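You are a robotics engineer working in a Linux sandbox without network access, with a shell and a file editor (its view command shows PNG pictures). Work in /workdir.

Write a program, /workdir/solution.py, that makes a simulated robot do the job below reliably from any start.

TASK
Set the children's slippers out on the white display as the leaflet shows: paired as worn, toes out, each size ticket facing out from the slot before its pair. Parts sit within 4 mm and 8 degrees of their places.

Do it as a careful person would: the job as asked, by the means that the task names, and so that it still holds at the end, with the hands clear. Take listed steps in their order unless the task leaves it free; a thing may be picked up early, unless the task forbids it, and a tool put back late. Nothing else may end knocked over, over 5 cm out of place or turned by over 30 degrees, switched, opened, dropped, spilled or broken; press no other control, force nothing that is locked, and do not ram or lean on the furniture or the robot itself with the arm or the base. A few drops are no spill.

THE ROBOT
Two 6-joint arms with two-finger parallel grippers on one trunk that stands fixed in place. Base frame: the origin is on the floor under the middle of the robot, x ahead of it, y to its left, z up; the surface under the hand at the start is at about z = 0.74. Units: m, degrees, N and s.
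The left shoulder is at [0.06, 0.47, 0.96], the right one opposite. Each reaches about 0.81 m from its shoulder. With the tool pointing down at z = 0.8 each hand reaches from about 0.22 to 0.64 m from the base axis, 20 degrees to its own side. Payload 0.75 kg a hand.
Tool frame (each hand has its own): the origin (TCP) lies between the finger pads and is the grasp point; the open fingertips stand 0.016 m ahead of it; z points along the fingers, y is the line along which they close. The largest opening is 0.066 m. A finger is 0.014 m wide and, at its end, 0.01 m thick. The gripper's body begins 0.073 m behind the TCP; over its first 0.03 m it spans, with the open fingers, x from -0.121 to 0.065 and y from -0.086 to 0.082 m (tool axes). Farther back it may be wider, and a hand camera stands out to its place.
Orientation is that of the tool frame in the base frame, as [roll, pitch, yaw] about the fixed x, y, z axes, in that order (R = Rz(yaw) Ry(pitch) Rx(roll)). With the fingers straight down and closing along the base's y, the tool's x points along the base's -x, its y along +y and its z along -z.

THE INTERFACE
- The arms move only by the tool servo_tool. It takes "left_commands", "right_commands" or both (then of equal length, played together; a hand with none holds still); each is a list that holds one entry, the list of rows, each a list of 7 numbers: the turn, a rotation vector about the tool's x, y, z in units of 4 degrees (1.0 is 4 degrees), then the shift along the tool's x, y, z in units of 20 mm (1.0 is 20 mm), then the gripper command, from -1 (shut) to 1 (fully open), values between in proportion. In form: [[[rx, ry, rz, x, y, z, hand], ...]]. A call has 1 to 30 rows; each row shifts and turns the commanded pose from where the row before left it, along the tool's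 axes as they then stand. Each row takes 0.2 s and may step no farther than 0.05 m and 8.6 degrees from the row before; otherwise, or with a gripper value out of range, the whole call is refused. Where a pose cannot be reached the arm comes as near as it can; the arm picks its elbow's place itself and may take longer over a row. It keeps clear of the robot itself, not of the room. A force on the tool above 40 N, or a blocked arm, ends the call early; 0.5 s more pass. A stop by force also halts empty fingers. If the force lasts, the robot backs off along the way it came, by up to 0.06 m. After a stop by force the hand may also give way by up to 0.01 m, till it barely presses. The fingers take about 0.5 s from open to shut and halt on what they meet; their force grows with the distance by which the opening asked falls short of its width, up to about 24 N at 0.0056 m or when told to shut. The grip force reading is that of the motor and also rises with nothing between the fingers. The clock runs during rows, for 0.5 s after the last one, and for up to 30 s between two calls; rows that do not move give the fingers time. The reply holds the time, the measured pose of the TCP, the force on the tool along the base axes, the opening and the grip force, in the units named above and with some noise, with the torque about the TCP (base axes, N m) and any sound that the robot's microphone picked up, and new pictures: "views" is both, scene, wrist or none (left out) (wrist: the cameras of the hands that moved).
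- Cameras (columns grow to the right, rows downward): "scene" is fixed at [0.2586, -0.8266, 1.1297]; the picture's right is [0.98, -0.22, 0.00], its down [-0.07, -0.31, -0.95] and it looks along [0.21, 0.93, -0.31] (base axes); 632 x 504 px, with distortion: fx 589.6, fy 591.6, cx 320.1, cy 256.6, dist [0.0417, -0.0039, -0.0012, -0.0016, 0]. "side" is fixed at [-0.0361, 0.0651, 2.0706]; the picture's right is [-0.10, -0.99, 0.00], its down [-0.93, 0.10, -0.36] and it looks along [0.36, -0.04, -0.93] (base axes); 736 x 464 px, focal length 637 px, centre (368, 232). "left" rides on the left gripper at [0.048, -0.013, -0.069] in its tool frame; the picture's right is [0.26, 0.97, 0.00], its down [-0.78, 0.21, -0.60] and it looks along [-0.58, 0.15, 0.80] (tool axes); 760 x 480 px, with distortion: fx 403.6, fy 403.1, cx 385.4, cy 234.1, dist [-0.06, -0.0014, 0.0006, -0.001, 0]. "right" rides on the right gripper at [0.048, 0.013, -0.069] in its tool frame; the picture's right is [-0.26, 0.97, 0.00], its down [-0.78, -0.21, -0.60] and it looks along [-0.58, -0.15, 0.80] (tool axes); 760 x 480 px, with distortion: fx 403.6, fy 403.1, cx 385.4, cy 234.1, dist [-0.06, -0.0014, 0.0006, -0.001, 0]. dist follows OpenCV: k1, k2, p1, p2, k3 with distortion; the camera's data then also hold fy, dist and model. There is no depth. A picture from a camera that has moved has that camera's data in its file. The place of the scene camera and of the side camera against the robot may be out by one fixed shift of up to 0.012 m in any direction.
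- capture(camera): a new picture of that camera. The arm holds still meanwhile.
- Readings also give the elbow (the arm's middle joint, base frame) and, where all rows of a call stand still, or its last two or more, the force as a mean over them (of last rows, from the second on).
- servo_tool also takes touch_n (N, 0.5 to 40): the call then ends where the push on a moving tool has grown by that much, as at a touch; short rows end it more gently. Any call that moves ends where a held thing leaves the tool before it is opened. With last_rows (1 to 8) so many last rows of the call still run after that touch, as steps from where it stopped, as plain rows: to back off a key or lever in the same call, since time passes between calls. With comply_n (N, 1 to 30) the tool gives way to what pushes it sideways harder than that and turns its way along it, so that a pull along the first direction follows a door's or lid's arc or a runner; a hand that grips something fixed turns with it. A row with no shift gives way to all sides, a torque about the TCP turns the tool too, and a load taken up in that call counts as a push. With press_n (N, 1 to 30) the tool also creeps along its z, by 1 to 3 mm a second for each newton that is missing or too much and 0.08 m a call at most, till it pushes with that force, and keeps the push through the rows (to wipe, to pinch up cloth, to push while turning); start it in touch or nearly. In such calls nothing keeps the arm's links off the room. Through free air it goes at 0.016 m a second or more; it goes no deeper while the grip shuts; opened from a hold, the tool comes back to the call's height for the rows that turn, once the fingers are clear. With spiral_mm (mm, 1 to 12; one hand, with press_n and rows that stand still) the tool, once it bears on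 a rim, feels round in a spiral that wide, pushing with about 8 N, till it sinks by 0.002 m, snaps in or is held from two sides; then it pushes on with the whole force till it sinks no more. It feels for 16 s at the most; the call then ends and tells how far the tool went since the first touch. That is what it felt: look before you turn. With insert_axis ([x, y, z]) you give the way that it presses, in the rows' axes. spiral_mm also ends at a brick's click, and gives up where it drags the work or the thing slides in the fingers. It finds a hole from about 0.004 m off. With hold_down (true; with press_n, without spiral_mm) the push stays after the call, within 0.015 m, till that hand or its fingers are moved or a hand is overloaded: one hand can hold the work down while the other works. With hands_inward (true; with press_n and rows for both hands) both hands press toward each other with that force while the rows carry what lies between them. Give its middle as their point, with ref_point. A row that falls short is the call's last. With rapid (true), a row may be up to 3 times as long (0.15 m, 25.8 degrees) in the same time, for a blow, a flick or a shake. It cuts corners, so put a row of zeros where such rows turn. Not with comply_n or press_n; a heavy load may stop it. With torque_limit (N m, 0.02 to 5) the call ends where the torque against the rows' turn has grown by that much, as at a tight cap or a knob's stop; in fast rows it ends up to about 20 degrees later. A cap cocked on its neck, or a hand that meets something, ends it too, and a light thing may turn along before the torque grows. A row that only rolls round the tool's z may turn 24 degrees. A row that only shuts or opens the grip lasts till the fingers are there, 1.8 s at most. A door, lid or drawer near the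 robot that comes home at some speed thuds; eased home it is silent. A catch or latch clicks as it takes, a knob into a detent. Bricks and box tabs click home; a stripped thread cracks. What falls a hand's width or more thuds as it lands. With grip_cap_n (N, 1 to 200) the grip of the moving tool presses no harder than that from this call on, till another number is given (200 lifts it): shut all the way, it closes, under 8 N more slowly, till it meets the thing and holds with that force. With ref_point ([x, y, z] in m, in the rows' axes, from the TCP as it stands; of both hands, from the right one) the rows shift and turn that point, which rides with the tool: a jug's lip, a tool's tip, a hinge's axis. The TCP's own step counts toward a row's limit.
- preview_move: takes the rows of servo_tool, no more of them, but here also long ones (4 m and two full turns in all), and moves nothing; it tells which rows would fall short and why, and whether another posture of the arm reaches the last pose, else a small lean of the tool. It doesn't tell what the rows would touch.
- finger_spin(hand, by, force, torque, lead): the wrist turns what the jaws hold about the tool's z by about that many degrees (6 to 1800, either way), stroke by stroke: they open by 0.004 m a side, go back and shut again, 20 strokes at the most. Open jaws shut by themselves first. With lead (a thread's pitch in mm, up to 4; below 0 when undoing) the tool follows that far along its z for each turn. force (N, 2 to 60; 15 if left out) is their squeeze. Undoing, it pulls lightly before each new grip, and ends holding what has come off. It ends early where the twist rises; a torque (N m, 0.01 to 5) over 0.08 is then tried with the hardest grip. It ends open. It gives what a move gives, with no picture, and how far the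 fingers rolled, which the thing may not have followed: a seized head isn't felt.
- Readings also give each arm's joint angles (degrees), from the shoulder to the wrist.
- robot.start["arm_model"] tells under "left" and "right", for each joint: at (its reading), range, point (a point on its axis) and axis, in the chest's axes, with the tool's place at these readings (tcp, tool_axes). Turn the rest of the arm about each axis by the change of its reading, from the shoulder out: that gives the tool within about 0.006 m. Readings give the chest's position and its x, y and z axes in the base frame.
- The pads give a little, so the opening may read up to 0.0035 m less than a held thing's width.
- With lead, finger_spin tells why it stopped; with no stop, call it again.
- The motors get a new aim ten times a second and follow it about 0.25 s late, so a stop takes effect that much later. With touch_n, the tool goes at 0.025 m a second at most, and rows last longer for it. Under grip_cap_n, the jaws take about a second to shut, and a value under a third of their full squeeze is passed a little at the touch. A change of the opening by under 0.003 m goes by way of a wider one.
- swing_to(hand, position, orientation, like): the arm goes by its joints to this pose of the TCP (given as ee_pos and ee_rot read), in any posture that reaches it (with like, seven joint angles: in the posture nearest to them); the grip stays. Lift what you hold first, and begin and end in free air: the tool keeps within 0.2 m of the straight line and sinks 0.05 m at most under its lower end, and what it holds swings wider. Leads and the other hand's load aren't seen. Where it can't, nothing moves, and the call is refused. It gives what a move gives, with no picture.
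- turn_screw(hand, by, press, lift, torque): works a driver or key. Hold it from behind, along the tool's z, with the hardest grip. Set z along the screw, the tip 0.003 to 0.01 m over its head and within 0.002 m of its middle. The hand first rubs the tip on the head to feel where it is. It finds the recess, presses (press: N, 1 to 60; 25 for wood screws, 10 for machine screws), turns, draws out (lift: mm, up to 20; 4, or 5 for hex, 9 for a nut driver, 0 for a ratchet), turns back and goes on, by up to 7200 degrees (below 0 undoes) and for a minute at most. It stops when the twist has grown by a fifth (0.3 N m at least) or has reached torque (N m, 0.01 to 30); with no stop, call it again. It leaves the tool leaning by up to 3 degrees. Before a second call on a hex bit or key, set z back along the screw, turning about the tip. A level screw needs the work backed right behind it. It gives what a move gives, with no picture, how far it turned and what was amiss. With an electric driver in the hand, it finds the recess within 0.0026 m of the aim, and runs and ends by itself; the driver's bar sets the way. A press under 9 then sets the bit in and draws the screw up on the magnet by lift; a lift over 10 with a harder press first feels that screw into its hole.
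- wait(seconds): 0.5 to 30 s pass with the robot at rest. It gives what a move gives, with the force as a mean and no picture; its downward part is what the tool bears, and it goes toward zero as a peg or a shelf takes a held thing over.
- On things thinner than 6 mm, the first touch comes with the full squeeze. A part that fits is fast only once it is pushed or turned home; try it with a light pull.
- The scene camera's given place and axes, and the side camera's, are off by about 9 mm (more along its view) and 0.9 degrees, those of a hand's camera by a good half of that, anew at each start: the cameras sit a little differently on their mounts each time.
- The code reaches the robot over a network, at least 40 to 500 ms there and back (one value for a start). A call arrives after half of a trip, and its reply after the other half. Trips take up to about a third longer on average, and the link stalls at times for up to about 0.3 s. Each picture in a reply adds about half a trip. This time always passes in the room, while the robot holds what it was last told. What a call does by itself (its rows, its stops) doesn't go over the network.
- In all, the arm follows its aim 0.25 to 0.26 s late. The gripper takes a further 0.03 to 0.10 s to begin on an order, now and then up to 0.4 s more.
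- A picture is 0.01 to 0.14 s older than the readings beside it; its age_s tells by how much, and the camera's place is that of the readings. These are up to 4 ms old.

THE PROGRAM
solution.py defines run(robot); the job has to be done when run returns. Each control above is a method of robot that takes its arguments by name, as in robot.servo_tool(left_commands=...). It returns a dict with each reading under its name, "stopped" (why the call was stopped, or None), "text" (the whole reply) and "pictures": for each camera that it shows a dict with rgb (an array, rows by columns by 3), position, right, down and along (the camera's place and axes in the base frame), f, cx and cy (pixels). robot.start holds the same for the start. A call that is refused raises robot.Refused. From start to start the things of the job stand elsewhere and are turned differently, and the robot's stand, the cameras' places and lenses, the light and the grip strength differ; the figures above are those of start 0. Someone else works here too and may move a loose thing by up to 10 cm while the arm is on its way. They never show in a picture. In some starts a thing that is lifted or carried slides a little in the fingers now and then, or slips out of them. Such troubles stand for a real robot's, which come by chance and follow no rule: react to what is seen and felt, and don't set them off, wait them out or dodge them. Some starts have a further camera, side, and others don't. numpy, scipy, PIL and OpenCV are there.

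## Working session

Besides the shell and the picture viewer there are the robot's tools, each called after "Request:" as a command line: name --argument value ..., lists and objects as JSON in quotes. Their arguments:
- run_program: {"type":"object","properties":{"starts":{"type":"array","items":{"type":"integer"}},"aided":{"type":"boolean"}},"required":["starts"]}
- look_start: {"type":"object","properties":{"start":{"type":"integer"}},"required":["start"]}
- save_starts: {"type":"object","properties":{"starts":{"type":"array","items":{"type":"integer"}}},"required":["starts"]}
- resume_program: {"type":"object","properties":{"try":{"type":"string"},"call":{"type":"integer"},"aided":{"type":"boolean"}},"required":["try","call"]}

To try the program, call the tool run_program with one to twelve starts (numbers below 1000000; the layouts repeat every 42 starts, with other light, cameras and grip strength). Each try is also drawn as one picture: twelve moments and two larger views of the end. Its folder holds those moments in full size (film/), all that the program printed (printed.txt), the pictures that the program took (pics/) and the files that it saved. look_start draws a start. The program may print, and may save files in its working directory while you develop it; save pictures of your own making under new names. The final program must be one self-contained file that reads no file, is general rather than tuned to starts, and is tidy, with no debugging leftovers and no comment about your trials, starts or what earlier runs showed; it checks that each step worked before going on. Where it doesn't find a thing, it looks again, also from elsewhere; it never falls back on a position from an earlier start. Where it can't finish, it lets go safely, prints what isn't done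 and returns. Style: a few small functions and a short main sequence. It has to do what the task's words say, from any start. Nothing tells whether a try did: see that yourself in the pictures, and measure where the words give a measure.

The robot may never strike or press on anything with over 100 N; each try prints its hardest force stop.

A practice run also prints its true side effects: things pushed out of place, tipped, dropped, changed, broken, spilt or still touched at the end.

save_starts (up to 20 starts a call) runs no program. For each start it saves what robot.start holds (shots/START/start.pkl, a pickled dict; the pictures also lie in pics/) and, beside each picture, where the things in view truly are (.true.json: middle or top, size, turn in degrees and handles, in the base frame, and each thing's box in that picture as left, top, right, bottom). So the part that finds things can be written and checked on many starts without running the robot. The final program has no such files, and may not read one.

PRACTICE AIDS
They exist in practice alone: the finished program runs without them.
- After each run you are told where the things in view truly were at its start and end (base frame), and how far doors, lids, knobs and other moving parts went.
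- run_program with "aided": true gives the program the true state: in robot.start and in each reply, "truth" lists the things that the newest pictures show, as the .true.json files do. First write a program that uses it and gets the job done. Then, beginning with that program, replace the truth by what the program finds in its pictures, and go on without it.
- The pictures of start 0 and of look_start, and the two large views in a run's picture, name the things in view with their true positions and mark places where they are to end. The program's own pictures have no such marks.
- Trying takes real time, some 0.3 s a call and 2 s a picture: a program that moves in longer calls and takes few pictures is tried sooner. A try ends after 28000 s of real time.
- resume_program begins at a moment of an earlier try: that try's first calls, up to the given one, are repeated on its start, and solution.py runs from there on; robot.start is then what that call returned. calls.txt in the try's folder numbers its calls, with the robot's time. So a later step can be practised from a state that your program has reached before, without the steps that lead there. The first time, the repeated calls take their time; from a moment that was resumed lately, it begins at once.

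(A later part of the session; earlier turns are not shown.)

```bash
cd /workdir && cat src/g_scene.py
```

```text
# ---------------------------------------------------------------- finding things

SEEN, STRAY_SEEN = 0.6, 0.77  # the least support for a thing that counts as found, and for a ticket outside a slot
GLIMPSED = 0.45  # the same for a thing that is seen in part, between the fingers
MARKED, UNLIKELY = 0.3, 0.06  # the support that a slipper's known markings add, and that a tilt takes away
DAYLIGHT = 0.7  # how much brighter a ticket shows when it lies flat
MARGINS = np.array([2.0, 2.6, 3.0, 3.4]) * MM
PAD = pose([0.004, 0, 0.015])  # where the fingertips hold a ticket, in the tool frame
SLIP = np.r_[0.02, 0.01, 0.02, 20 * DEG, 180 * DEG, 20 * DEG]  # how unlikely each shift and turn is there
JOLT = np.r_[0.007, 0.007, 0.005, np.full(3, 10 * DEG)]


class Scene:
    """Where things are. Slippers go by (kind, foot), tickets by (kind, "ticket")."""

    def __init__(self):
        self.display = self.tray = self.holder = None
        self.things, self.lost = {}, {}  # the poses of the things found, and the last ones of the others
        self.patterns = {}  # what each slipper's upper looked like when it was first found
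        self.checked = set()  # the things seen from close by since they were last moved
        self.doubted = None  # the thing that the last look before a grip did not show
        self.tries, self.searches = Counter(), Counter()  # times set on its place; times sought in vain

    def relief(self, without=(), tray=True):
        clouds = [apply(frame, SKINS[key]) for key, frame in self.things.items() if key not in without]
        fixtures = [(self.display, DISPLAY_TOP), (self.tray, NEIGHBOURS), (self.holder, HOLDER_TOP)]
        fixtures += [(self.tray, TRAY_TOP)] * tray
        return Relief(clouds + [apply(frame, points) for frame, points in fixtures if frame is not None])

    def lose(self, key):
        if key in self.things:
            self.lost[key] = self.things.pop(key)
        self.checked.discard(key)

    def disturb(self, frame):
        """Notes that the things round a pose may have been touched."""
        self.checked = {key for key in self.checked if norm(offset(frame, self.things[key])[:3]) > 0.1}

    def standing(self, place, yaw):
        """The pose of a thing that stands there: on the deck, in the tray or on the table."""
        x, y, _ = apply(inv(self.display), place)
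        if 0 < x < 0.185 and abs(y) < 0.317:
            base, level = self.display, DECK_Z
        else:
            inside = np.all(np.abs(apply(inv(self.tray), place)[:2]) < TRAY_INSIDE)
            base, level = self.tray, TRAY_FLOOR * inside
        return base @ pose([*apply(inv(base), place)[:2], level], turn(2, yaw - heading(base)))

    def is_propped(self, slipper):
        """Whether a slipper in this pose does not stand flat."""
        floor = self.standing((slipper @ SLIPPER_MIDDLE)[:3, 3], 0)
        return bool(slipper[2, 2] < np.cos(3 * DEG) or abs(slipper[2, 3] - floor[2, 3]) > 0.006)

    def is_covered(self, key, frame):
        """Whether another slipper lies on a thing in this pose."""
        above = [apply(other, SKINS[slipper]) for slipper, other in self.things.items() if slipper in SLIPPERS and slipper != key
                 and self.is_propped(other) and offset(frame @ SLIPPER_MIDDLE, other @ SLIPPER_MIDDLE)[2] > 0]
        return Relief(above).clearance(frame, SKINS[key]) < -0.02

    def goal(self, key):
        kind, part = key
        if part == "ticket":
            return self.display @ pose([SLOT_X, BAYS[kind] * MM, SLOT_FLOOR])
        return self.display @ pose([0.093, (BAYS[kind] + 37.5 * FEET[part]) * MM, DECK_Z],
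                                   turn(2, np.pi + FEET[part] * KINDS[kind].skew * DEG))

    def slots(self):
        return [self.holder @ slot for slot in HOLDER_SLOTS] + [self.goal(key) for key in TICKETS]

    def in_slot(self, frame):
        return any(norm(offset(slot @ TICKET_MIDDLE, frame @ TICKET_MIDDLE)[:3]) < 0.005 for slot in self.slots())

    def in_place(self, key):
        """Whether a thing is on its place; a slipper's margin grows with each try, a ticket may rock in its slot."""
        if key not in self.things:
            return False
        error = offset(self.goal(key), self.things[key])
        if key in TICKETS:
            return norm(error[:3]) < 3 * MM and bool(np.all(np.abs(error[3:]) < np.array([4, 9, 6]) * DEG))
        return norm(error[:3]) < MARGINS[min(self.tries[key], len(MARGINS) - 1)] and norm(error[3:]) < 5 * DEG


def name(key):
    return f"{key[0]} ticket" if key in TICKETS else f"{key[1]} {key[0]} slipper"


def nearest(views, place, count):
    """The views that show a place best: steep and from close by."""
    showing = [view for view in views if view.sample(place[None, None])[1].all()]
    return sorted(showing, key=lambda view: norm((view.eye - place) * [2, 2, 1]))[:count]


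def best_fits(shape, starts, views, reaches, relief, spread, count=1):
    fits = [fit(shape, start, views, reaches, relief, spread) for start in starts]
    return sorted(fits, key=lambda found: -found.support)[:count]


def seek(shape, starts, views, relief, spread=STANDING, rounds=0):
    """The best fit from many rough poses; each round tries again round the best so far."""
    chance, scale = np.random.default_rng(0), 0.45 if shape is TICKET else 1
    coarse, fine = scale * np.array([12, 6]), scale * np.array([8, 5, 3, 2])
    best = best_fits(shape, starts, views[:2], coarse, relief, spread, 3)
    best = best_fits(shape, [found.frame for found in best], views, fine, relief, spread, 3)
    for _ in range(rounds):
        starts = [moved(found.frame, chance.normal(size=6) * np.minimum(scale * JOLT, spread))
                  for found in best for _ in range(4)]
        best = sorted(best + best_fits(shape, starts, views, fine, relief, spread, 3), key=lambda found: -found.support)[:3]
    return best[0]


def ticket_near(frame, views, relief):
    """The best fit of a ticket that may have slid and tipped a little from this pose."""
    starts = [frame @ pose([x, 0, z + 0.029], turn(1, tip)) @ pose([0, 0, -0.029])
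              for x, z, tip in grid((-0.005, 0, 0.005), (-0.005, 0, 0.005), (-0.16, 0, 0.16))]
    return seek(TICKET, starts, views, relief, LOOSE, 3)


def ticket_in_hand(view, held, relief):
    """The best fit of a ticket that may have slid a little in the fingers, and swung about them by much."""
    pad, expected = view.tool @ PAD, view.tool @ held

    def rating(found):
        return found.support - np.sum((offset(np.eye(4), inv(pad) @ found.frame @ inv(expected) @ pad) / SLIP) ** 2)

    best = [Fit(expected, 0)]
    for shifts, swings, reaches, count in (((-4, 0, 4), range(-63, 64, 7), (4, 2.5, 1.5), 5),
                                           ([0], (-4, 0, 4), (3, 2, 1.3, 0.9), 2),
                                           ((-1.5, 0, 1.5), (-3, 0, 3), (2, 1.3, 0.9), 1)):
        starts = [pad @ pose([x * MM, 0, z * MM], turn(1, swing * DEG)) @ inv(pad) @ found.frame
                  for found in best for x, z, swing in grid(shifts, shifts, swings)]
        best = sorted((fit(TICKET, start, [view], reaches, relief, LOOSE) for start in starts), key=rating)[-count:]
    return best[0]


def colour_at(views, points):
    samples = [shade[seen] for shade, seen in (view.sample(points[None]) for view in views)]
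    return np.median(np.vstack(samples), axis=0) if sum(map(len, samples)) > 8 else None


def colour_gap(colour, other, lit=0):
    """How unlike two log colours are; the hue counts for more than the light, which may be stronger by lit."""
    light = np.mean(colour - other, axis=-1, keepdims=True)
    return np.abs(light - np.clip(light, 0, lit))[..., 0] + 2.5 * norm(colour - other - light, axis=-1)


def has_colour(views, points, kind, colours, lit=0):
    colour = colour_at(views, points)
    gaps = {} if colour is None else {other: colour_gap(colour - lit, colours[other]) for other in colours}
    return bool(gaps) and min(gaps, key=gaps.get) == kind and gaps[kind] < 0.6


def shows_print(views, frame):
    """Whether the size is printed where it would be on a ticket in this pose; None if no view can tell."""
    samples = [view.sample(apply(frame, TICKET_SIZE)) for view in views if unit(apply(inv(frame), view.eye))[0] < -0.2]
    contrasts = [np.median(np.abs(shade[3:] - shade[:-3]).mean(2)) for shade, seen in samples if seen.all()]
    return bool(max(contrasts) > 0.04) if contrasts else None


def lies_flat(ticket):
    return abs(ticket[2, 0]) > 0.93


def resting_poses(scene, frame):
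    """The poses near this one in which a ticket is seated in a slot or lies flat."""
    middle = frame @ TICKET_MIDDLE
    poses = [slot for slot in scene.slots() if norm(offset(slot @ TICKET_MIDDLE, middle)[:3]) < 0.016]
    if lies_flat(frame):
        floor = scene.standing(middle[:3, 3], np.arctan2(middle[1, 2], middle[0, 2]))
        poses.append(floor @ pose([0, 0, 0.0015], turn(1, np.pi / 2) @ turn(2, np.pi * (middle[2, 0] > 0))) @ inv(TICKET_MIDDLE))
    return poses


def read_ticket(scene, key, found, views, last):
    """A ticket's fit, or one at rest that does nearly as well, turned to agree with its print or else its last pose."""
    ranks = {True: 2, None: 1, False: 0}
    starts = resting_poses(scene, found.frame) + resting_poses(scene, last)
    for at_rest in best_fits(TICKET, starts, views, (2.5, 1.5, 1.1, 0.9), scene.relief([key]), RESTING):
        if at_rest.support > found.support - 0.16:
            found = Fit(at_rest.frame, max(found.support, at_rest.support))
    return found._replace(frame=max((found.frame @ flip for flip in TICKET_FLIPS),
                                    key=lambda frame: (ranks[shows_print(views, frame)], -norm(offset(last, frame)[3:]))))


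def is_there(scene, key, found, views):
    """Whether a fit shows this thing: by its outline and its colour, and by a ticket's print."""
    if key in SLIPPERS:
        upper = apply(found.frame, SLIPPERS[key].points[22:34, 3:11].reshape(-1, 3))
        return found.support > SEEN and has_colour(views, upper, key[0], SLIPPER_COLOURS)
    return (found.support > (SEEN if scene.in_slot(found.frame) else STRAY_SEEN) and shows_print(views, found.frame) is not False
            and has_colour(views, apply(found.frame, TICKET_GROUND), key[0], TICKET_COLOURS, DAYLIGHT * abs(found.frame[2, 0])))


def find_fixture(views, picture, pattern, edges, yaws):
    seed = search(picture, pattern, yaws * DEG)
    starts = [seed @ pose(shift * MM) for shift in grid((-10, 0, 10), (-5, 5), [0])]
    found, = best_fits(edges, starts, views, (8, 5, 3), None, STANDING * [1, 1, 3, 1, 1, 1])
    return fit(edges, found.frame, views, (3, 2, 1.5), None, STANDING * [1, 1, 3, 2, 2, 1])


def disc_mask(view, foot):
    """The pixels that have the colour of this foot's mark."""
    red, green, blue = np.moveaxis(view.shade, 2, 0)
    if foot == "right":
        mask = green - np.maximum(red, blue) > 0.13
    else:
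        mask = 2 * np.minimum(red - green, 1) - np.abs(green - blue) > 0.85
    return cv2.morphologyEx(mask.astype(np.uint8) & view.free, cv2.MORPH_CLOSE, np.ones((7, 7)))


def discs(scene, views, foot):
    """Places where the mark of this foot shows, save in the slippers that are known."""
    places = []
    for view in views:
        _, _, boxes, middles = cv2.connectedComponentsWithStats(disc_mask(view, foot))
        for (_, _, width, height, area), ray in zip(boxes[1:], view.rays(middles)[1:]):
            place = view.on_level(ray[None], 0.77)[0]
            place = view.on_level(ray[None], scene.standing(place, 0)[2, 3] + DISC[2])[0]
            pixel = norm(place - view.eye) / view.lens[0, 0] / MM
            right_size = area * pixel ** 2 > 45 and max(width, height) * pixel < 34
            if right_size and ray[2] < -0.7 and place[0] < scene.display[0, 3] + 0.19:
                places.append((area * pixel ** 2, place))
    known, kept = [apply(frame, DISC) for key, frame in scene.things.items() if key in SLIPPERS], []
    for _, place in sorted(places, key=lambda entry: -entry[0]):
        if all(norm(place - other) > 0.027 for other in known + kept):
            kept.append(place)
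    return kept


def pattern(key, frame, views):
    """The fine markings that the views show on the upper of a slipper in this pose, scaled to a norm of one."""
    total = np.zeros(VAMPS[key].shape)
    for shade, seen in (view.sample(apply(frame, VAMPS[key])) for view in views):
        layers = np.dstack([shade, np.ones_like(seen)]) * seen[..., None]
        fine, coarse = (cv2.GaussianBlur(layers, (0, 0), blur) for blur in (0.8, 4))
        total = total + (fine[..., :3] / (fine[..., 3:] + 1e-3) - coarse[..., :3] / (coarse[..., 3:] + 1e-3)) * seen[..., None]
    return unit(total.ravel())


def likeness(scene, key, frame, views):
    return scene.patterns[key] @ pattern(key, frame, views) if key in scene.patterns else 0


def level_slipper(scene, key, near, views, relief):
    """The best fit of a slipper that stands flat near this pose: by its known markings, and then by its outline."""
    def rating(frame):
        return likeness(scene, key, frame, views)

    near, middle = scene.standing((near @ SLIPPER_MIDDLE)[:3, 3], heading(near)), pose([0.022, 0, 0])
    best = max((near @ pose(shift * MM) for shift in 2.5 * grid(range(-5, 6), range(-4, 5), [0])), key=rating)
    for step in (1.5, 1.5, 1.5, 1, 1, 0.6, 0.6, 0.3):
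        best = max((best @ middle @ pose([x * MM, y * MM, 0], turn(2, 2 * yaw * DEG)) @ inv(middle)
                    for x, y, yaw in step * grid(*[(-1, 0, 1)] * 3)), key=rating)
    start, reaches = (best, (2.5, 1.5)) if rating(best) > SEEN else (near, (7, 4, 2.5, 1.5))
    found = fit(SLIPPERS[key], start, views, reaches, relief)
    return Fit(found.frame, found.support + MARKED * max(rating(found.frame), 0))


def tilted_slipper(scene, key, near, views, relief):
    """The best fit of a slipper however it lies near this pose; its markings tell how it is rolled."""
    found = seek(SLIPPERS[key], [near], views, relief, LOOSE, 2)
    rolled = [found.frame @ SLIPPER_MIDDLE @ pose(axes=turn(0, roll * DEG)) @ inv(SLIPPER_MIDDLE) for roll in range(-18, 19, 3)]
    marks = [likeness(scene, key, frame, views) for frame in rolled]
    if max(marks) > 0.45:
        return Fit(rolled[np.argmax(marks)], found.support + MARKED * max(marks) - UNLIKELY)
    return Fit(found.frame, found.support - UNLIKELY)


def track(scene, key, views):
    """Corrects the place of a thing from new views, and tells whether it was there."""
    frame, relief = scene.things[key], scene.relief([key])
    if key in TICKETS:
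        found = read_ticket(scene, key, ticket_near(frame, views, relief), views, frame)
    else:
        ways = [level_slipper] + [tilted_slipper] * scene.is_propped(frame)
        found = max((way(scene, key, frame, views, relief) for way in ways), key=lambda one: one.support)
    there = is_there(scene, key, found, views)
    if there:
        scene.things[key] = found.frame
    return there


def track_tray(scene, views):
    """Follows the light tray, which creeps when it is touched."""
    starts = [scene.tray @ pose([x * MM, 0, 0]) for x in (0, -5, 5, -10, 10, 15)]
    spread, relief = STANDING * [0.2, 0.1, 0.1, 0.1, 0.1, 0.02], scene.relief(tray=False)
    found, = best_fits(TRAY_EDGES, starts, views, (3, 2, 1.5), relief, spread)
    if found.support > 0.5:
        scene.tray = found.frame


def track_holder(scene, views, guesses=()):
    """Follows the holder, which is dragged when a ticket is drawn, and moves the tickets in it along."""
    starts = [*guesses, *(scene.holder @ pose([x, 0, 0]) for x in (-0.01, 0, 0.01))]
    found = seek(HOLDER_EDGES, starts, nearest(views, starts[0][:3, 3], 4), scene.relief())
    if found.support > SEEN:
        for key in TICKETS:
            inside = inv(scene.holder) @ scene.things.get(key, np.eye(4))
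            if any(norm(offset(slot, inside)[:3]) < 0.008 for slot in HOLDER_SLOTS):
                scene.things[key] = found.frame @ inside
        scene.holder = found.frame


def accept(scene, views, fits):
    """Enters the best of these fits that show their things and lie clear of the others."""
    for found, key in sorted(fits, key=lambda entry: -entry[0].support):
        free = all(norm(offset(found.frame, other)[:3]) > 0.03 for other in scene.things.values())
        near = nearest(views, found.frame[:3, 3] + 0.03 * UP, 5)
        if key not in scene.things and free and is_there(scene, key, found, near):
            scene.things[key] = found.frame
            if key in SLIPPERS:
                scene.patterns.setdefault(key, pattern(key, found.frame, near))


def find_slippers(scene, views):
    """Seeks the slippers that have not been found before by their marks, standing flat."""
    relief = scene.relief()
    for foot in FEET:
        missing, fits = [(kind, foot) for kind in KINDS if (kind, foot) not in scene.patterns], []
        for disc in discs(scene, views, foot) if missing else []:
            starts = [scene.standing(disc - turn(2, yaw) @ DISC, yaw) for yaw in np.arange(0, 360, 15) * DEG]
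            fits += [(seek(SLIPPERS[key], starts, nearest(views, disc, 5), relief), key) for key in missing]
        accept(scene, views, fits)


def find_tickets(scene, views):
    """Seeks the missing tickets in the holder's slots."""
    for start in (scene.holder @ slot for slot in HOLDER_SLOTS):
        near = nearest([view for view in views if apply(inv(start), view.eye)[0] < -0.04], start[:3, 3] + 0.035 * UP, 4)
        found = fit(TICKET, start, near, (4, 2.5, 1.5), scene.relief())
        accept(scene, near, [(found, key) for key in TICKETS])


def colour_maps(views, darkest, lit, tolerance):
    """For each pixel, how well it agrees with a colour in light that is stronger by up to lit."""
    gaps = [colour_gap(view.shade, np.float32(darkest), lit) for view in views]
    return [cv2.GaussianBlur(np.exp(-(gap / tolerance) ** 2), (0, 0), 1.5) * view.free for view, gap in zip(views, gaps)]


def read_maps(views, maps, points):
    """What the views' maps hold at a table of points: the mean over those that show each."""
    total = count = 0
    for view, values in zip(views, maps):
        pixels = view.project(points)
        total = total + cv2.remap(values, pixels, None, cv2.INTER_LINEAR)
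        count = count + cv2.remap(view.free, pixels, None, cv2.INTER_NEAREST)
    return total / (count + 0.5)


def likely_spots(scene, views, maps, height, count, chance):
    """Random points on top of all that is known, most of them where the colour shows at this height above."""
    relief, spots = scene.relief(), grid(MAP_X, MAP_Y, [0])
    spots[:, 2] = relief.tight[relief.cells(spots)]
    odds = read_maps(views, maps, spots.reshape(len(MAP_X), -1, 3) + height * UP)
    odds = cv2.blur(odds, (int(height / MAP_CELL),) * 2).ravel() ** 2
    back, aside, _ = apply(inv(scene.display), spots).T
    within = (spots[:, 0] > 0.28) & (back < np.where(np.abs(aside) < 0.33, 0.2, 0.3))
    odds = odds * np.where(spots[:, 2] > TABLE_Z + 0.04, 0.1, 1) * within + 1e-9
    return chance.choice(spots, count, p=odds / odds.sum()) + chance.normal(size=(count, 3)) * [0.008, 0.008, 0]


def breed(rate, middles, turns, brood, chance):
    """Five unlike poses that rate best after some generations of ever smaller random changes to the best ones."""
    for jolt in (1, 0.8, 0.65, 0.5, 0.35, 0.25, 0):
        axes = turns.as_matrix().transpose(0, 2, 1)
        scores, traits, best = rate(middles, axes, jolt), np.c_[middles / 0.025, 1.2 * axes.reshape(-1, 9)], []
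        for _ in range(16):
            best.append(scores.argmax())
            scores[norm(traits - traits[best[-1]], axis=1) < 1] = -np.inf
        parents = np.repeat(best, brood)
        steps = chance.normal(size=(len(parents), 6)) * jolt * JOLT * (np.arange(len(parents)) % brood > 0)[:, None]
        middles, turns = middles[parents] + steps[:, :3], Rotation.from_rotvec(steps[:, 3:]) * turns[parents]
    return [pose(middles[i * brood], turns[i * brood].as_matrix()) for i in range(5)]


def ticket_guesses(scene, views, kind, count=12000):
    """Rough poses whose outline has the ticket's colour inside and not outside."""
    chance, maps = np.random.default_rng(0), colour_maps(views, TICKET_COLOURS[kind], DAYLIGHT, 0.25)

    def rate(middles, axes, _):
        inside, beside = (read_maps(views, maps, middles[:, None] + points @ axes) for points in (TICKET_PLAIN, TICKET_BESIDE))
        return inside.sum(1) - beside.sum(1)

    spots = likely_spots(scene, views, maps, 0.005, count, chance)
    angles = chance.uniform(-np.pi, np.pi, (count, 3)) * [1, 0.5, 0]
    angles[::2, 1], angles[::3, 2] = np.pi / 2, np.pi / 2
    spots[:, 2] += 0.002 + chance.uniform(0, 0.025, count) * np.cos(angles[:, 1])
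    return [middle @ inv(TICKET_MIDDLE) for middle in breed(rate, spots, Rotation.from_euler("ZYX", angles), 300, chance)]


def slipper_guesses(scene, views, key, count=6000):
    """Rough poses, resting on what is known, that have the slipper's colour inside a clear outline, and its mark."""
    chance, relief = np.random.default_rng(len(views)), scene.relief()
    maps = colour_maps(views, np.subtract(SLIPPER_COLOURS[key[0]], 0.8), 1.0, 0.4)
    marks = [cv2.GaussianBlur(disc_mask(view, key[1]).astype(np.float32), (0, 0), 10) for view in views]
    layers = [np.dstack([cv2.blur(view.shade, (5, 5)), values, view.free]) for view, values in zip(views, maps)]
    skin = chance.choice(np.dstack([SLIPPERS[key].points - SLIPPER_MIDDLE[:3, 3], SLIPPERS[key].normals]).reshape(-1, 6), 240)

    def rate(middles, axes, jolt):
        points, normals = skin[:, :3] @ axes, skin[:, 3:] @ axes
        placed = (points + middles[:, None]).reshape(-1, 3)
        middles[:, 2] += (relief.tight[relief.cells(placed)] - placed[:, 2]).reshape(len(axes), -1).max(1) - 0.002
        total = seen = 0
        for view, layer in zip(views, layers):
            edge = np.argsort(np.abs(normals @ unit(view.eye - middles)[..., None]), axis=1)[:, :40]
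            at, out = np.take_along_axis(points, edge, 1) + middles[:, None], np.take_along_axis(normals, edge, 1)
            inner, outer = (cv2.remap(layer, view.project(at + side * (0.002 + 0.006 * jolt) * out), None, cv2.INTER_NEAREST)
                            for side in (-1, 1))
            contrast = np.minimum(norm(inner[..., :3] - outer[..., :3], axis=2) / 0.35, 1)
            total, seen = total + (inner[..., 3] * outer[..., 4] * contrast).sum(1), seen + (inner * outer)[..., 4].sum(1)
        disc = middles[:, None] + (DISC - SLIPPER_MIDDLE[:3, 3])[None] @ axes
        return total / (seen + 20) + 0.3 * read_maps(views, marks, disc)[:, 0]

    angles = chance.normal(size=(count, 3)) * np.c_[np.full(count, 9), np.full(count, 0.25), chance.choice((0.2, 1.2), count)]
    middles = breed(rate, likely_spots(scene, views, maps, 0.035, count, chance), Rotation.from_euler("ZYX", angles), 90, chance)
    return [middle @ inv(SLIPPER_MIDDLE) for middle in middles]


def find_stray_slipper(scene, views, key):
    """Seeks a slipper by its colour, however it lies."""
    relief, fits = scene.relief(), []
    for guess in slipper_guesses(scene, views, key)[:4]:
        near = nearest(views, (guess @ SLIPPER_MIDDLE)[:3, 3], 5)
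        starts = guess, guess @ pose(axes=turn(2, np.pi))
        fits += [(way(scene, key, start, near, relief), key)
                 for way in (level_slipper, tilted_slipper) for start in starts if near]
    accept(scene, views, fits)


def find_stray_ticket(scene, views, key):
    """Seeks a ticket by its colour, however it lies, and askew in its slot."""
    fits = []
    for guess in ticket_guesses(scene, views, key[0]) + [scene.goal(key), scene.lost.get(key, scene.holder)]:
        near = nearest(views, (guess @ TICKET_MIDDLE)[:3, 3], 5)
        starts = [guess @ TICKET_MIDDLE @ pose(axes=turn(2, half) @ turn(0, quarter)) @ inv(TICKET_MIDDLE)
                  for half, quarter in grid((0, np.pi), (0, np.pi / 2))]
        fits.append((read_ticket(scene, key, seek(TICKET, starts, near, scene.relief(), LOOSE, 2), near, guess), key))
    accept(scene, views, fits)


def find_display(scene, arms, shots):
    views = [develop(shot) for shot in shots]
    found = find_fixture(views, mosaic(views, 0.77), DISPLAY_PATTERN, DISPLAY_EDGES, np.arange(-9, 10, 1.5))
    if found.support < 0.7:
        raise Trouble("the display was not found")
    scene.display = found.frame
    deck = apply(scene.display, grid(np.arange(20, 170, 10), np.arange(-300, 300, 10), [DECK_Z / MM]) * MM)
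    for arm in arms:
        arm.white += colour_at([view for view, shot in zip(views, shots) if shot.arm is arm], deck)


def find_tray(scene, views):
    found = find_fixture(views, mosaic(views, 0.755), TRAY_PATTERN, TRAY_EDGES, np.arange(-30, 31, 1.5))
    if found.support < SEEN:
        raise Trouble("the tray was not found")
    scene.tray = found.frame


def find_holder(views):
    return find_fixture(views, mosaic(views, 0.755), HOLDER_PATTERN, HOLDER_EDGES, np.arange(-90, 90, 6)).frame


def find_things(scene, views):
    """Follows the known slippers that these views show well, and seeks all that is missing."""
    missing = [key for key in SLIPPERS if key not in scene.things]
    for key, frame in list(scene.things.items()):
        near = nearest(views, frame[:3, 3] + 0.03 * UP, 5)
        if key in SLIPPERS and len(near) >= 3 and not track(scene, key, near):
            scene.lose(key)
    find_slippers(scene, views)
    for key in sorted(SLIPPERS, key=lambda key: key not in missing):
        if key not in missing and key not in scene.things and scene.is_covered(key, scene.lost[key]):
            scene.things[key] = scene.lost[key]
        if key not in scene.things and any((key[0], foot) in scene.patterns for foot in FEET):
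            find_stray_slipper(scene, views, key)
    if not all(key in scene.things for key in TICKETS):
        track_holder(scene, views)
        track_holder(scene, views, [find_holder(views)])
        find_tickets(scene, views)
    for key in TICKETS:
        if key not in scene.things:
            find_stray_ticket(scene, views, key)
```

```bash
cd /workdir && cat src/d_things.py | cut -c1-170; cat mk.sh; cat dev2.py
```

```text
# ---------------------------------------------------------------- the things

# Shape of a right slipper in mm, toe along x: length, sole height, degrees that it is askew when
# set straight, roundness of the heel's back, squareness of the section at heel and vamp, then half
# widths and heights at the stations below.
Kind = namedtuple("Kind", "length sole skew back square widths heights")
WIDTH_STATIONS = [-1, -0.7, -0.35, 0, 0.35, 0.7, 1]
HEIGHT_STATIONS = [-1, -0.75, -0.4, -0.24, -0.12, 0.15, 0.5, 0.8, 1]
KINDS = {
    "pink": Kind(139, 9.1, -3, 0.31, (2.7, 2.8), (26.5, 29.3, 26.3, 27.1, 29.9, 34, 31.1),
                 (17.9, 17.2, 21.6, 33, 43, 39.6, 34.7, 34.3, 29.1)),
    "purple": Kind(150, 6.3, -2.5, 0.08, (5.2, 2.7), (32.8, 32.5, 27.7, 29.1, 33, 38.4, 35.6),
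                   (51.5, 50.2, 44.7, 47.1, 47, 43.1, 40.7, 40.4, 35.4)),
    "black": Kind(161, 8.2, -1.8, 0.11, (3.7, 2.4), (30.5, 33.6, 28.2, 30.4, 34.5, 39.7, 36.4),
                  (59.1, 55.6, 48.4, 49.8, 51.5, 46.8, 44.8, 44.5, 38.9)),
    "grey": Kind(172, 11.4, -0.8, 0.09, (4.8, 2.8), (36.9, 36, 30.2, 32.4, 36.1, 42, 38.2),
                 (61.9, 58.9, 56.6, 55.9, 56.2, 54.9, 46.7, 45.1, 41.7)),
}
FEET = {"right": 1, "left": -1}


def slipper_rings(kind, foot, stations=45, around=28):
    along = -np.cos(np.linspace(0.03, np.pi - 0.03, stations))[:, None]
    angle = (np.arange(around) + 0.5) * 2 * np.pi / around
    cos, sin = np.cos(angle), np.sin(angle)
    power = np.where(sin > 0, 2 / np.interp(along, [-0.3, 0], kind.square), 0.45)
    width = (1 - along ** 2) ** 0.42 * PchipInterpolator(WIDTH_STATIONS, kind.widths)(along)
    ends = (1 - along ** 2) ** np.where(along < 0, kind.back, 0.3)
    dome = ends * (PchipInterpolator(HEIGHT_STATIONS, kind.heights)(along) - kind.sole)
    y = width * np.sign(cos) * np.abs(cos) ** power + FEET[foot] * 1.4 * np.maximum(along - 0.3, 0) ** 2
    z = kind.sole + np.where(sin > 0, dome, -kind.sole) * np.abs(sin) ** power
    return np.dstack([np.broadcast_to(along * kind.length / 2, y.shape), y, z]) * MM


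def vamp_points(kind, foot):
    """A table of points, 1 mm apart, on the front of a slipper's upper."""
    top = slipper_rings(kind, foot, 120, 100)[:, :50].reshape(-1, 3)
    cells = grid(np.arange(-6, 0.36 * kind.length), np.arange(-20, 21)) * MM
    return np.c_[cells, griddata(top[:, :2], top[:, 2], cells)].reshape(-1, 41, 3)


SLIPPERS = {(kind, foot): Loft(slipper_rings(KINDS[kind], foot)) for kind in KINDS for foot in FEET}
VAMPS = {(kind, foot): vamp_points(KINDS[kind], foot) for kind, foot in SLIPPERS}
SLIPPER_MIDDLE = pose([0, 0, 0.025])
DISC = np.array([-0.036, 0.0, 0.013])  # green in a right slipper, red in a left one
# Log colours against the white of the deck.
SLIPPER_COLOURS = {"pink": (-0.06, -0.31, -0.27), "purple": (-0.78, -0.81, -0.7),
                   "black": (-1.31, -1.35, -1.39), "grey": (-0.42, -0.44, -0.44)}
TICKET_COLOURS = {"pink": (-0.6, -0.92, -0.85), "purple": (-0.94, -1.14, -0.82),
                  "black": (-1.65, -1.71, -1.72), "grey": (-0.95, -0.99, -0.99)}


def block(low, high):
    """Points on the top of a box given in mm."""
    return grid(*(np.linspace(a, b, int((b - a) / 2) + 2) for a, b in zip(low[:2], high[:2])), [high[2]]) * MM


def framed(middle, half, band, weights):
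    """Patches that rate a rectangle against the band round it."""
    (a, b), weights = half, np.array(weights, float)
    patches = [((-a, -b), (a, b), 4), ((-a - band, -b), (-a, b), -1), ((a, -b), (a + band, b), -1),
               ((-a, -b - band), (a, -b), -1), ((-a, b), (a, b + band), -1)]
    return [(np.add(low, middle), np.add(high, middle), share * weights) for low, high, share in patches]


# The display's frame: on the table under the middle of its front face, x to the back.
DECK_Z, SLOT_X, SLOT_TOP, SLOT_FLOOR = 0.029, -0.0068, 0.018, 0.004
BAYS = {"pink": 237, "purple": 79, "black": -79, "grey": -237}
DIVIDERS = (-316, -158, 0, 158, 316)
LEAFLET = np.array([[x, y, min(280, 1.73 * (x - 200))] for x, y in grid(range(200, 400, 2), range(-280, 280, 2))]) * MM
DISPLAY_TOP = np.vstack([block((0, -317.5), (185, 317.5, 29)), block((185, -317.5), (190, 317.5, 57.5)), LEAFLET]
                        + [block((2, y - 1.5), (185, y + 1.5, 38)) for y in DIVIDERS]
                        + [block((-12.6, y - 30), (0, y + 30, 18)) for y in BAYS.values()])
DISPLAY_PATTERN = framed((92, 0), (92, 317), 24, (1, 0, 0)) + framed((204, 0), (8, 312), 16, (1, -1, 0))
SLOT_LINES = {kind: [[(0, y + 30, 18.2), (-12.6, y + 30, 18.2), (-12.6, y - 30, 18.2), (0, y - 30, 18.2)],
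                     rim((-9.1, y - 25.9), (-4.6, y + 25.9), 17.9)[::-1]] for kind, y in BAYS.items()}
DECK_LINES = [rim((1.9, y - 1.4), (182, y + 1.4), 37.9) for y in DIVIDERS] + [
    [(0, 317.5, 29), (0, -317.5, 29)],
    [(185.4, y, z) for y, z in ((-309.4, 40.4), (309.4, 40.4), (309.4, 56.3), (-309.4, 56.3), (-309.4, 40.4))]]
DISPLAY_EDGES = Wire(DECK_LINES + sum(SLOT_LINES.values(), []), 6)

# The tray's frame: on the table under its middle, y along it.
TRAY_FLOOR, TRAY_INSIDE = 0.004, np.array([0.0935, 0.396])
TRAY_TOP = np.vstack([block((x - 2, -400), (x + 2, 400, 26)) for x in (-95.5, 95.5)]
                     + [block((-97.5, y - 2), (97.5, y + 2, 26)) for y in (-398, 398)]
                     + [block((-97.5, -400), (97.5, 400, 4))])
TRAY_PATTERN = framed((0, 0), (97, 400), 16, (1, 0, -1))
TRAY_EDGES = Wire([rim((-97.5, -400), (97.5, 400), 26), rim((-93.5, -396), (93.5, 396), 26)[::-1]], 8)

# Other things stand beyond the tray's ends.
NEIGHBOURS = np.vstack([block((-150, 420), (100, 600, 35)), block((-150, -700), (500, -500, 62))])

# A ticket's frame: in the middle of its lower edge, the print toward -x. The holder's is turned alike.
TICKET = Card((3, 50, 42), ((-21.3, 14.7), (21.3, 26.85)))
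TICKET_GROUND = grid([-1.5], [-22, -20, -18, 18, 20, 22], [30, 33, 36, 39]) * MM
TICKET_SIZE = grid([-1.5], np.arange(-14, 14.1, 0.5), [31, 33, 35, 37]).reshape(-1, 4, 3) * MM
TICKET_MIDDLE = pose([0, 0, 0.021])
TICKET_PLAIN = grid([0], (-21, -8, 8, 21), (-17, -10, 10, 17)) * MM  # these two from its middle
TICKET_BESIDE = np.vstack([grid([0], (-30, 30), (-17, -6, 6, 17)), grid([0], (-21, -8, 8, 21), (-26, 26))]) * MM
TICKET_FLIPS = [TICKET_MIDDLE @ pose(axes=np.diag(signs)) @ inv(TICKET_MIDDLE)
                for signs in ((1, 1, 1), (1, -1, -1), (-1, 1, -1), (-1, -1, 1))]
HOLDER_SLOTS = [pose([x * MM, 0, 0.006]) for x in (-54, -18, 18, 54)]
HOLDER_TOP = np.vstack([block((-72, -40), (72, 40, 6))] + [block((x - 6, -30), (x + 6, 30, 20)) for x in (-54, -18, 18, 54)])
HOLDER_PATTERN = framed((-10, 0), (72, 40), 16, (1, 0, -1))
HOLDER_EDGES = Wire([rim((-72, -40), (72, 40), 6)] + [rim((x - 6.3, -30), (x + 6.3, 30), 20) for x in (-54, -18, 18, 54)], 3)

TICKETS = [(kind, "ticket") for kind in KINDS]
SHAPES = {**SLIPPERS, **dict.fromkeys(TICKETS, TICKET)}
SKINS = {(kind, foot): slipper_rings(KINDS[kind], foot, 120, 100).reshape(-1, 3) for kind, foot in SLIPPERS}
SKINS.update(dict.fromkeys(TICKETS, grid((-1.5, 1.5), np.linspace(-25, 25, 26), np.linspace(0, 42, 22)) * MM))

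# What may stand on the table before anything has been seen.
CLUTTER = np.array([[x, y, np.clip(TABLE_Z + 1.73 * (x - 0.685), 0.82, 1.03)]
                    for x, y in grid(np.arange(0.26, 1.0, 0.005), np.arange(-0.85, 0.85, 0.005))])


class Relief:
    """A map of how high the things on the table stand."""
    CORNER, CELL, SHAPE = np.array([0.0, -0.9]), 0.0025, (440, 720)

    def __init__(self, clouds):
        heights = np.full(self.SHAPE, TABLE_Z, np.float32)
        for points in clouds:
            np.maximum.at(heights, self.cells(points), points[:, 2].astype(np.float32))
        self.tight = cv2.morphologyEx(heights, cv2.MORPH_CLOSE, np.ones((3, 3)))
        self.wide = cv2.dilate(heights, np.ones((7, 7)))

    def cells(self, points):
        return tuple(np.clip((points[:, :2] - self.CORNER) / self.CELL, 0, np.array(self.SHAPE) - 1).astype(int).T)

    def clearance(self, frame, points, wide=False):
        points = apply(frame, points)
        return (points[:, 2] - (self.wide if wide else self.tight)[self.cells(points)]).min()

    def in_sight(self, points, eye):
        along = points[:, None] + unit(eye - points)[:, None] * np.arange(0.005, 0.11, 0.005)[:, None]
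        along = along.reshape(-1, 3)
        return (along[:, 2] > self.tight[self.cells(along)] - 0.001).reshape(len(points), 21).all(1)
#!/bin/bash
cd /workdir; cat src/[a-y]_*.py dev2.py "$@" > solution.py; python3 -c "import ast;ast.parse(open('solution.py').read())"; python3 -m pyflakes solution.py 2>/dev/null | head


# ======== dev wrapper
import pickle, time, os, glob, traceback, inspect as _insp
class _Log:
    def append(s,r):
        s.k=getattr(s,'k',0)+1
        with open('logs_%02d.pkl'%(s.k//25),'ab') as f: pickle.dump(r,f)
LOG=_Log();MOVES=[];STATES=[];CTX={}
def fmt(e): return np.round(np.r_[e[:3]*1e3,np.degrees(e[3:])],1).tolist()
def sk(k): return k[0][:2]+k[1][0].upper()
def note(*a):
    r=CTX['robot'];open('notes.txt','a').write('%d %.0f '%(r.n,r.last['time_s'])+' '.join(map(str,a))+'\n')
class Spy:
    def __init__(s,robot,n=0): s.robot=robot;s.start=s.last=robot.start;s.Refused=robot.Refused;s.n=n;LOG.append(dict(s.start,tag='start'));s.k=0
    def servo_tool(s,**k): s.n+=1;s.last=s.robot.servo_tool(**k);return s.last
    def swing_to(s,**k): s.n+=1;s.last=s.robot.swing_to(**k);return s.last
    def wait(s,**k): s.n+=1;s.last=s.robot.wait(**k);return s.last
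    def capture(s,**k):
        s.n+=1;r=s.robot.capture(**k);st=[f.function for f in _insp.stack(0)[1:8]]
        tag=next((f for f in st if f not in('take_shot','look','look_at','<listcomp>')),'')
        LOG.append(dict(s.last,pictures=r['pictures'],truth=r.get('truth'),tag=tag,n=s.n,key=CTX.get('key')));return r
def save(): pickle.dump(MOVES,open('moves.pkl','wb'));pickle.dump(STATES,open('states.pkl','wb'))
_follow=Arm.follow
def follow(self,tools,rest=0,**o):
    a=self.aim;r=_follow(self,tools,rest,**o)
    MOVES.append(dict(side=self.side,n=self.robot.n,aim=self.aim,before=a,way=list(tools),reading=self.reading(),q=self.joints(),tool=self.tool,lead=self.lead.copy(),force=self.read('ft_force'),width=self.read('grip_width'),stopped=self.reply['stopped'],t=self.reply['time_s'],text=self.reply['text']))
    return r
Arm.follow=follow
def snap(scene,arms):
    STATES.append(pickle.loads(pickle.dumps(dict(n=arms[0].robot.n,scene=scene.__dict__,arms=[{k:({x:y for x,y in v.items() if x!='pictures'} if k=='reply' else v) for k,v in a.__dict__.items() if k not in('robot','other')} for a in arms]))))
_advance,_carry,_inspect,_look_for,_let_go=advance,carry,inspect,look_for,let_go
def advance(scene,arms,keys):
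    snap(scene,arms);CTX['scene']=scene
    if len(STATES)==1: pickle.dump(([a.errors for a in arms],[a.white for a in arms],scene.__dict__),open('state.pkl','wb'));note(len(scene.things),'things')
    return _advance(scene,arms,keys)
def carry(scene,key,leg):
    z=leg.hold.frame[:3,2];CTX['key']=key
    note('carry',sk(key),leg.arm.side,'%d/%d'%(round(np.degrees(np.arcsin(-z[0]))),round(np.degrees(np.arctan2(z[1],-z[2])))),scene.things[key][:3,3].round(3),'->',leg.place[:3,3].round(3));_carry(scene,key,leg)
def inspect(scene,arms,key):
    b=scene.things[key];CTX['key']=key;_inspect(scene,arms,key)
    note('  seen',sk(key),'change',fmt(offset(b,scene.things[key])),*(['ERR',fmt(offset(scene.goal(key),scene.things[key])),scene.in_place(key)] if norm(offset(scene.goal(key),scene.things[key])[:3])<.02 else []))
def look_for(scene,arms,key):
    CTX['key']=key;note('look_for',sk(key));_look_for(scene,arms,key);f=scene.things[key];note('  found',f[:3,3].round(3),'tilt %.0f'%np.degrees(np.arccos(min(1,f[2,2]))))
_cu=check_unmoved
def check_unmoved(scene,key,view):
    with open('last.pkl','ab') as f: pickle.dump(dict(key=key,scene=scene.__dict__,n=CTX['robot'].n),f)
    return _cu(scene,key,view)
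_gauge=gauge_ticket
def gauge_ticket(scene,arm):
    h=arm.held;f=_gauge(scene,arm);m=moved(scene.goal(arm.load),.014*UP)
    note('    gauge slip',fmt(offset(arm.tool@h,arm.tool@arm.held)),*(['mouth',fmt(offset(m,f))] if norm(offset(m,f)[:3])<.03 else []),(arm.reply['stopped'] or '')[30:70]);return f
_Trouble=Trouble.__init__
def _ti(s,m): note('TROUBLE',m);_Trouble(s,m)
Trouble.__init__=_ti
def restore(robot,run,n):
    best=None
    for d in glob.glob(f'/workdir/runs/{run}_*/'):
        if not os.path.exists(d+'states.pkl'): continue
        for st in pickle.load(open(d+'states.pkl','rb')):
            gap=sum(np.abs(np.subtract(a['reply'][a['side']+'_joint angles'],robot.start[a['side']+'_joint angles'])).max() for a in st['arms'])+.01*abs(max(a['reply']['time_s'] for a in st['arms'])-robot.start['time_s'])
            if best is None or gap<best[0]: best=gap,st,d
    gap,st,d=best;spy=CTX['robot']=Spy(robot,st['n']);scene=Scene();scene.__dict__.update(st['scene']);arms=[]
    for k in SLIPPERS: scene.patterns.setdefault(k,np.zeros(VAMPS[k].size))
    for a in st['arms']:
        arm=Arm.__new__(Arm);arm.adrift=False;arm.__dict__.update(a);arm.robot=spy;arms.append(arm)
    arms[0].other,arms[1].other=arms[1],arms[0];note('restored',d,st['n'],'gap %.2f'%gap);open('from.txt','w').write(d)
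    return spy,scene,arms
_run=run
def run(robot):
    CTX['robot']=Spy(robot)
    try: _run(CTX['robot'])
    except SystemExit: pass
    except Exception: traceback.print_exc()
    finally: save()
```

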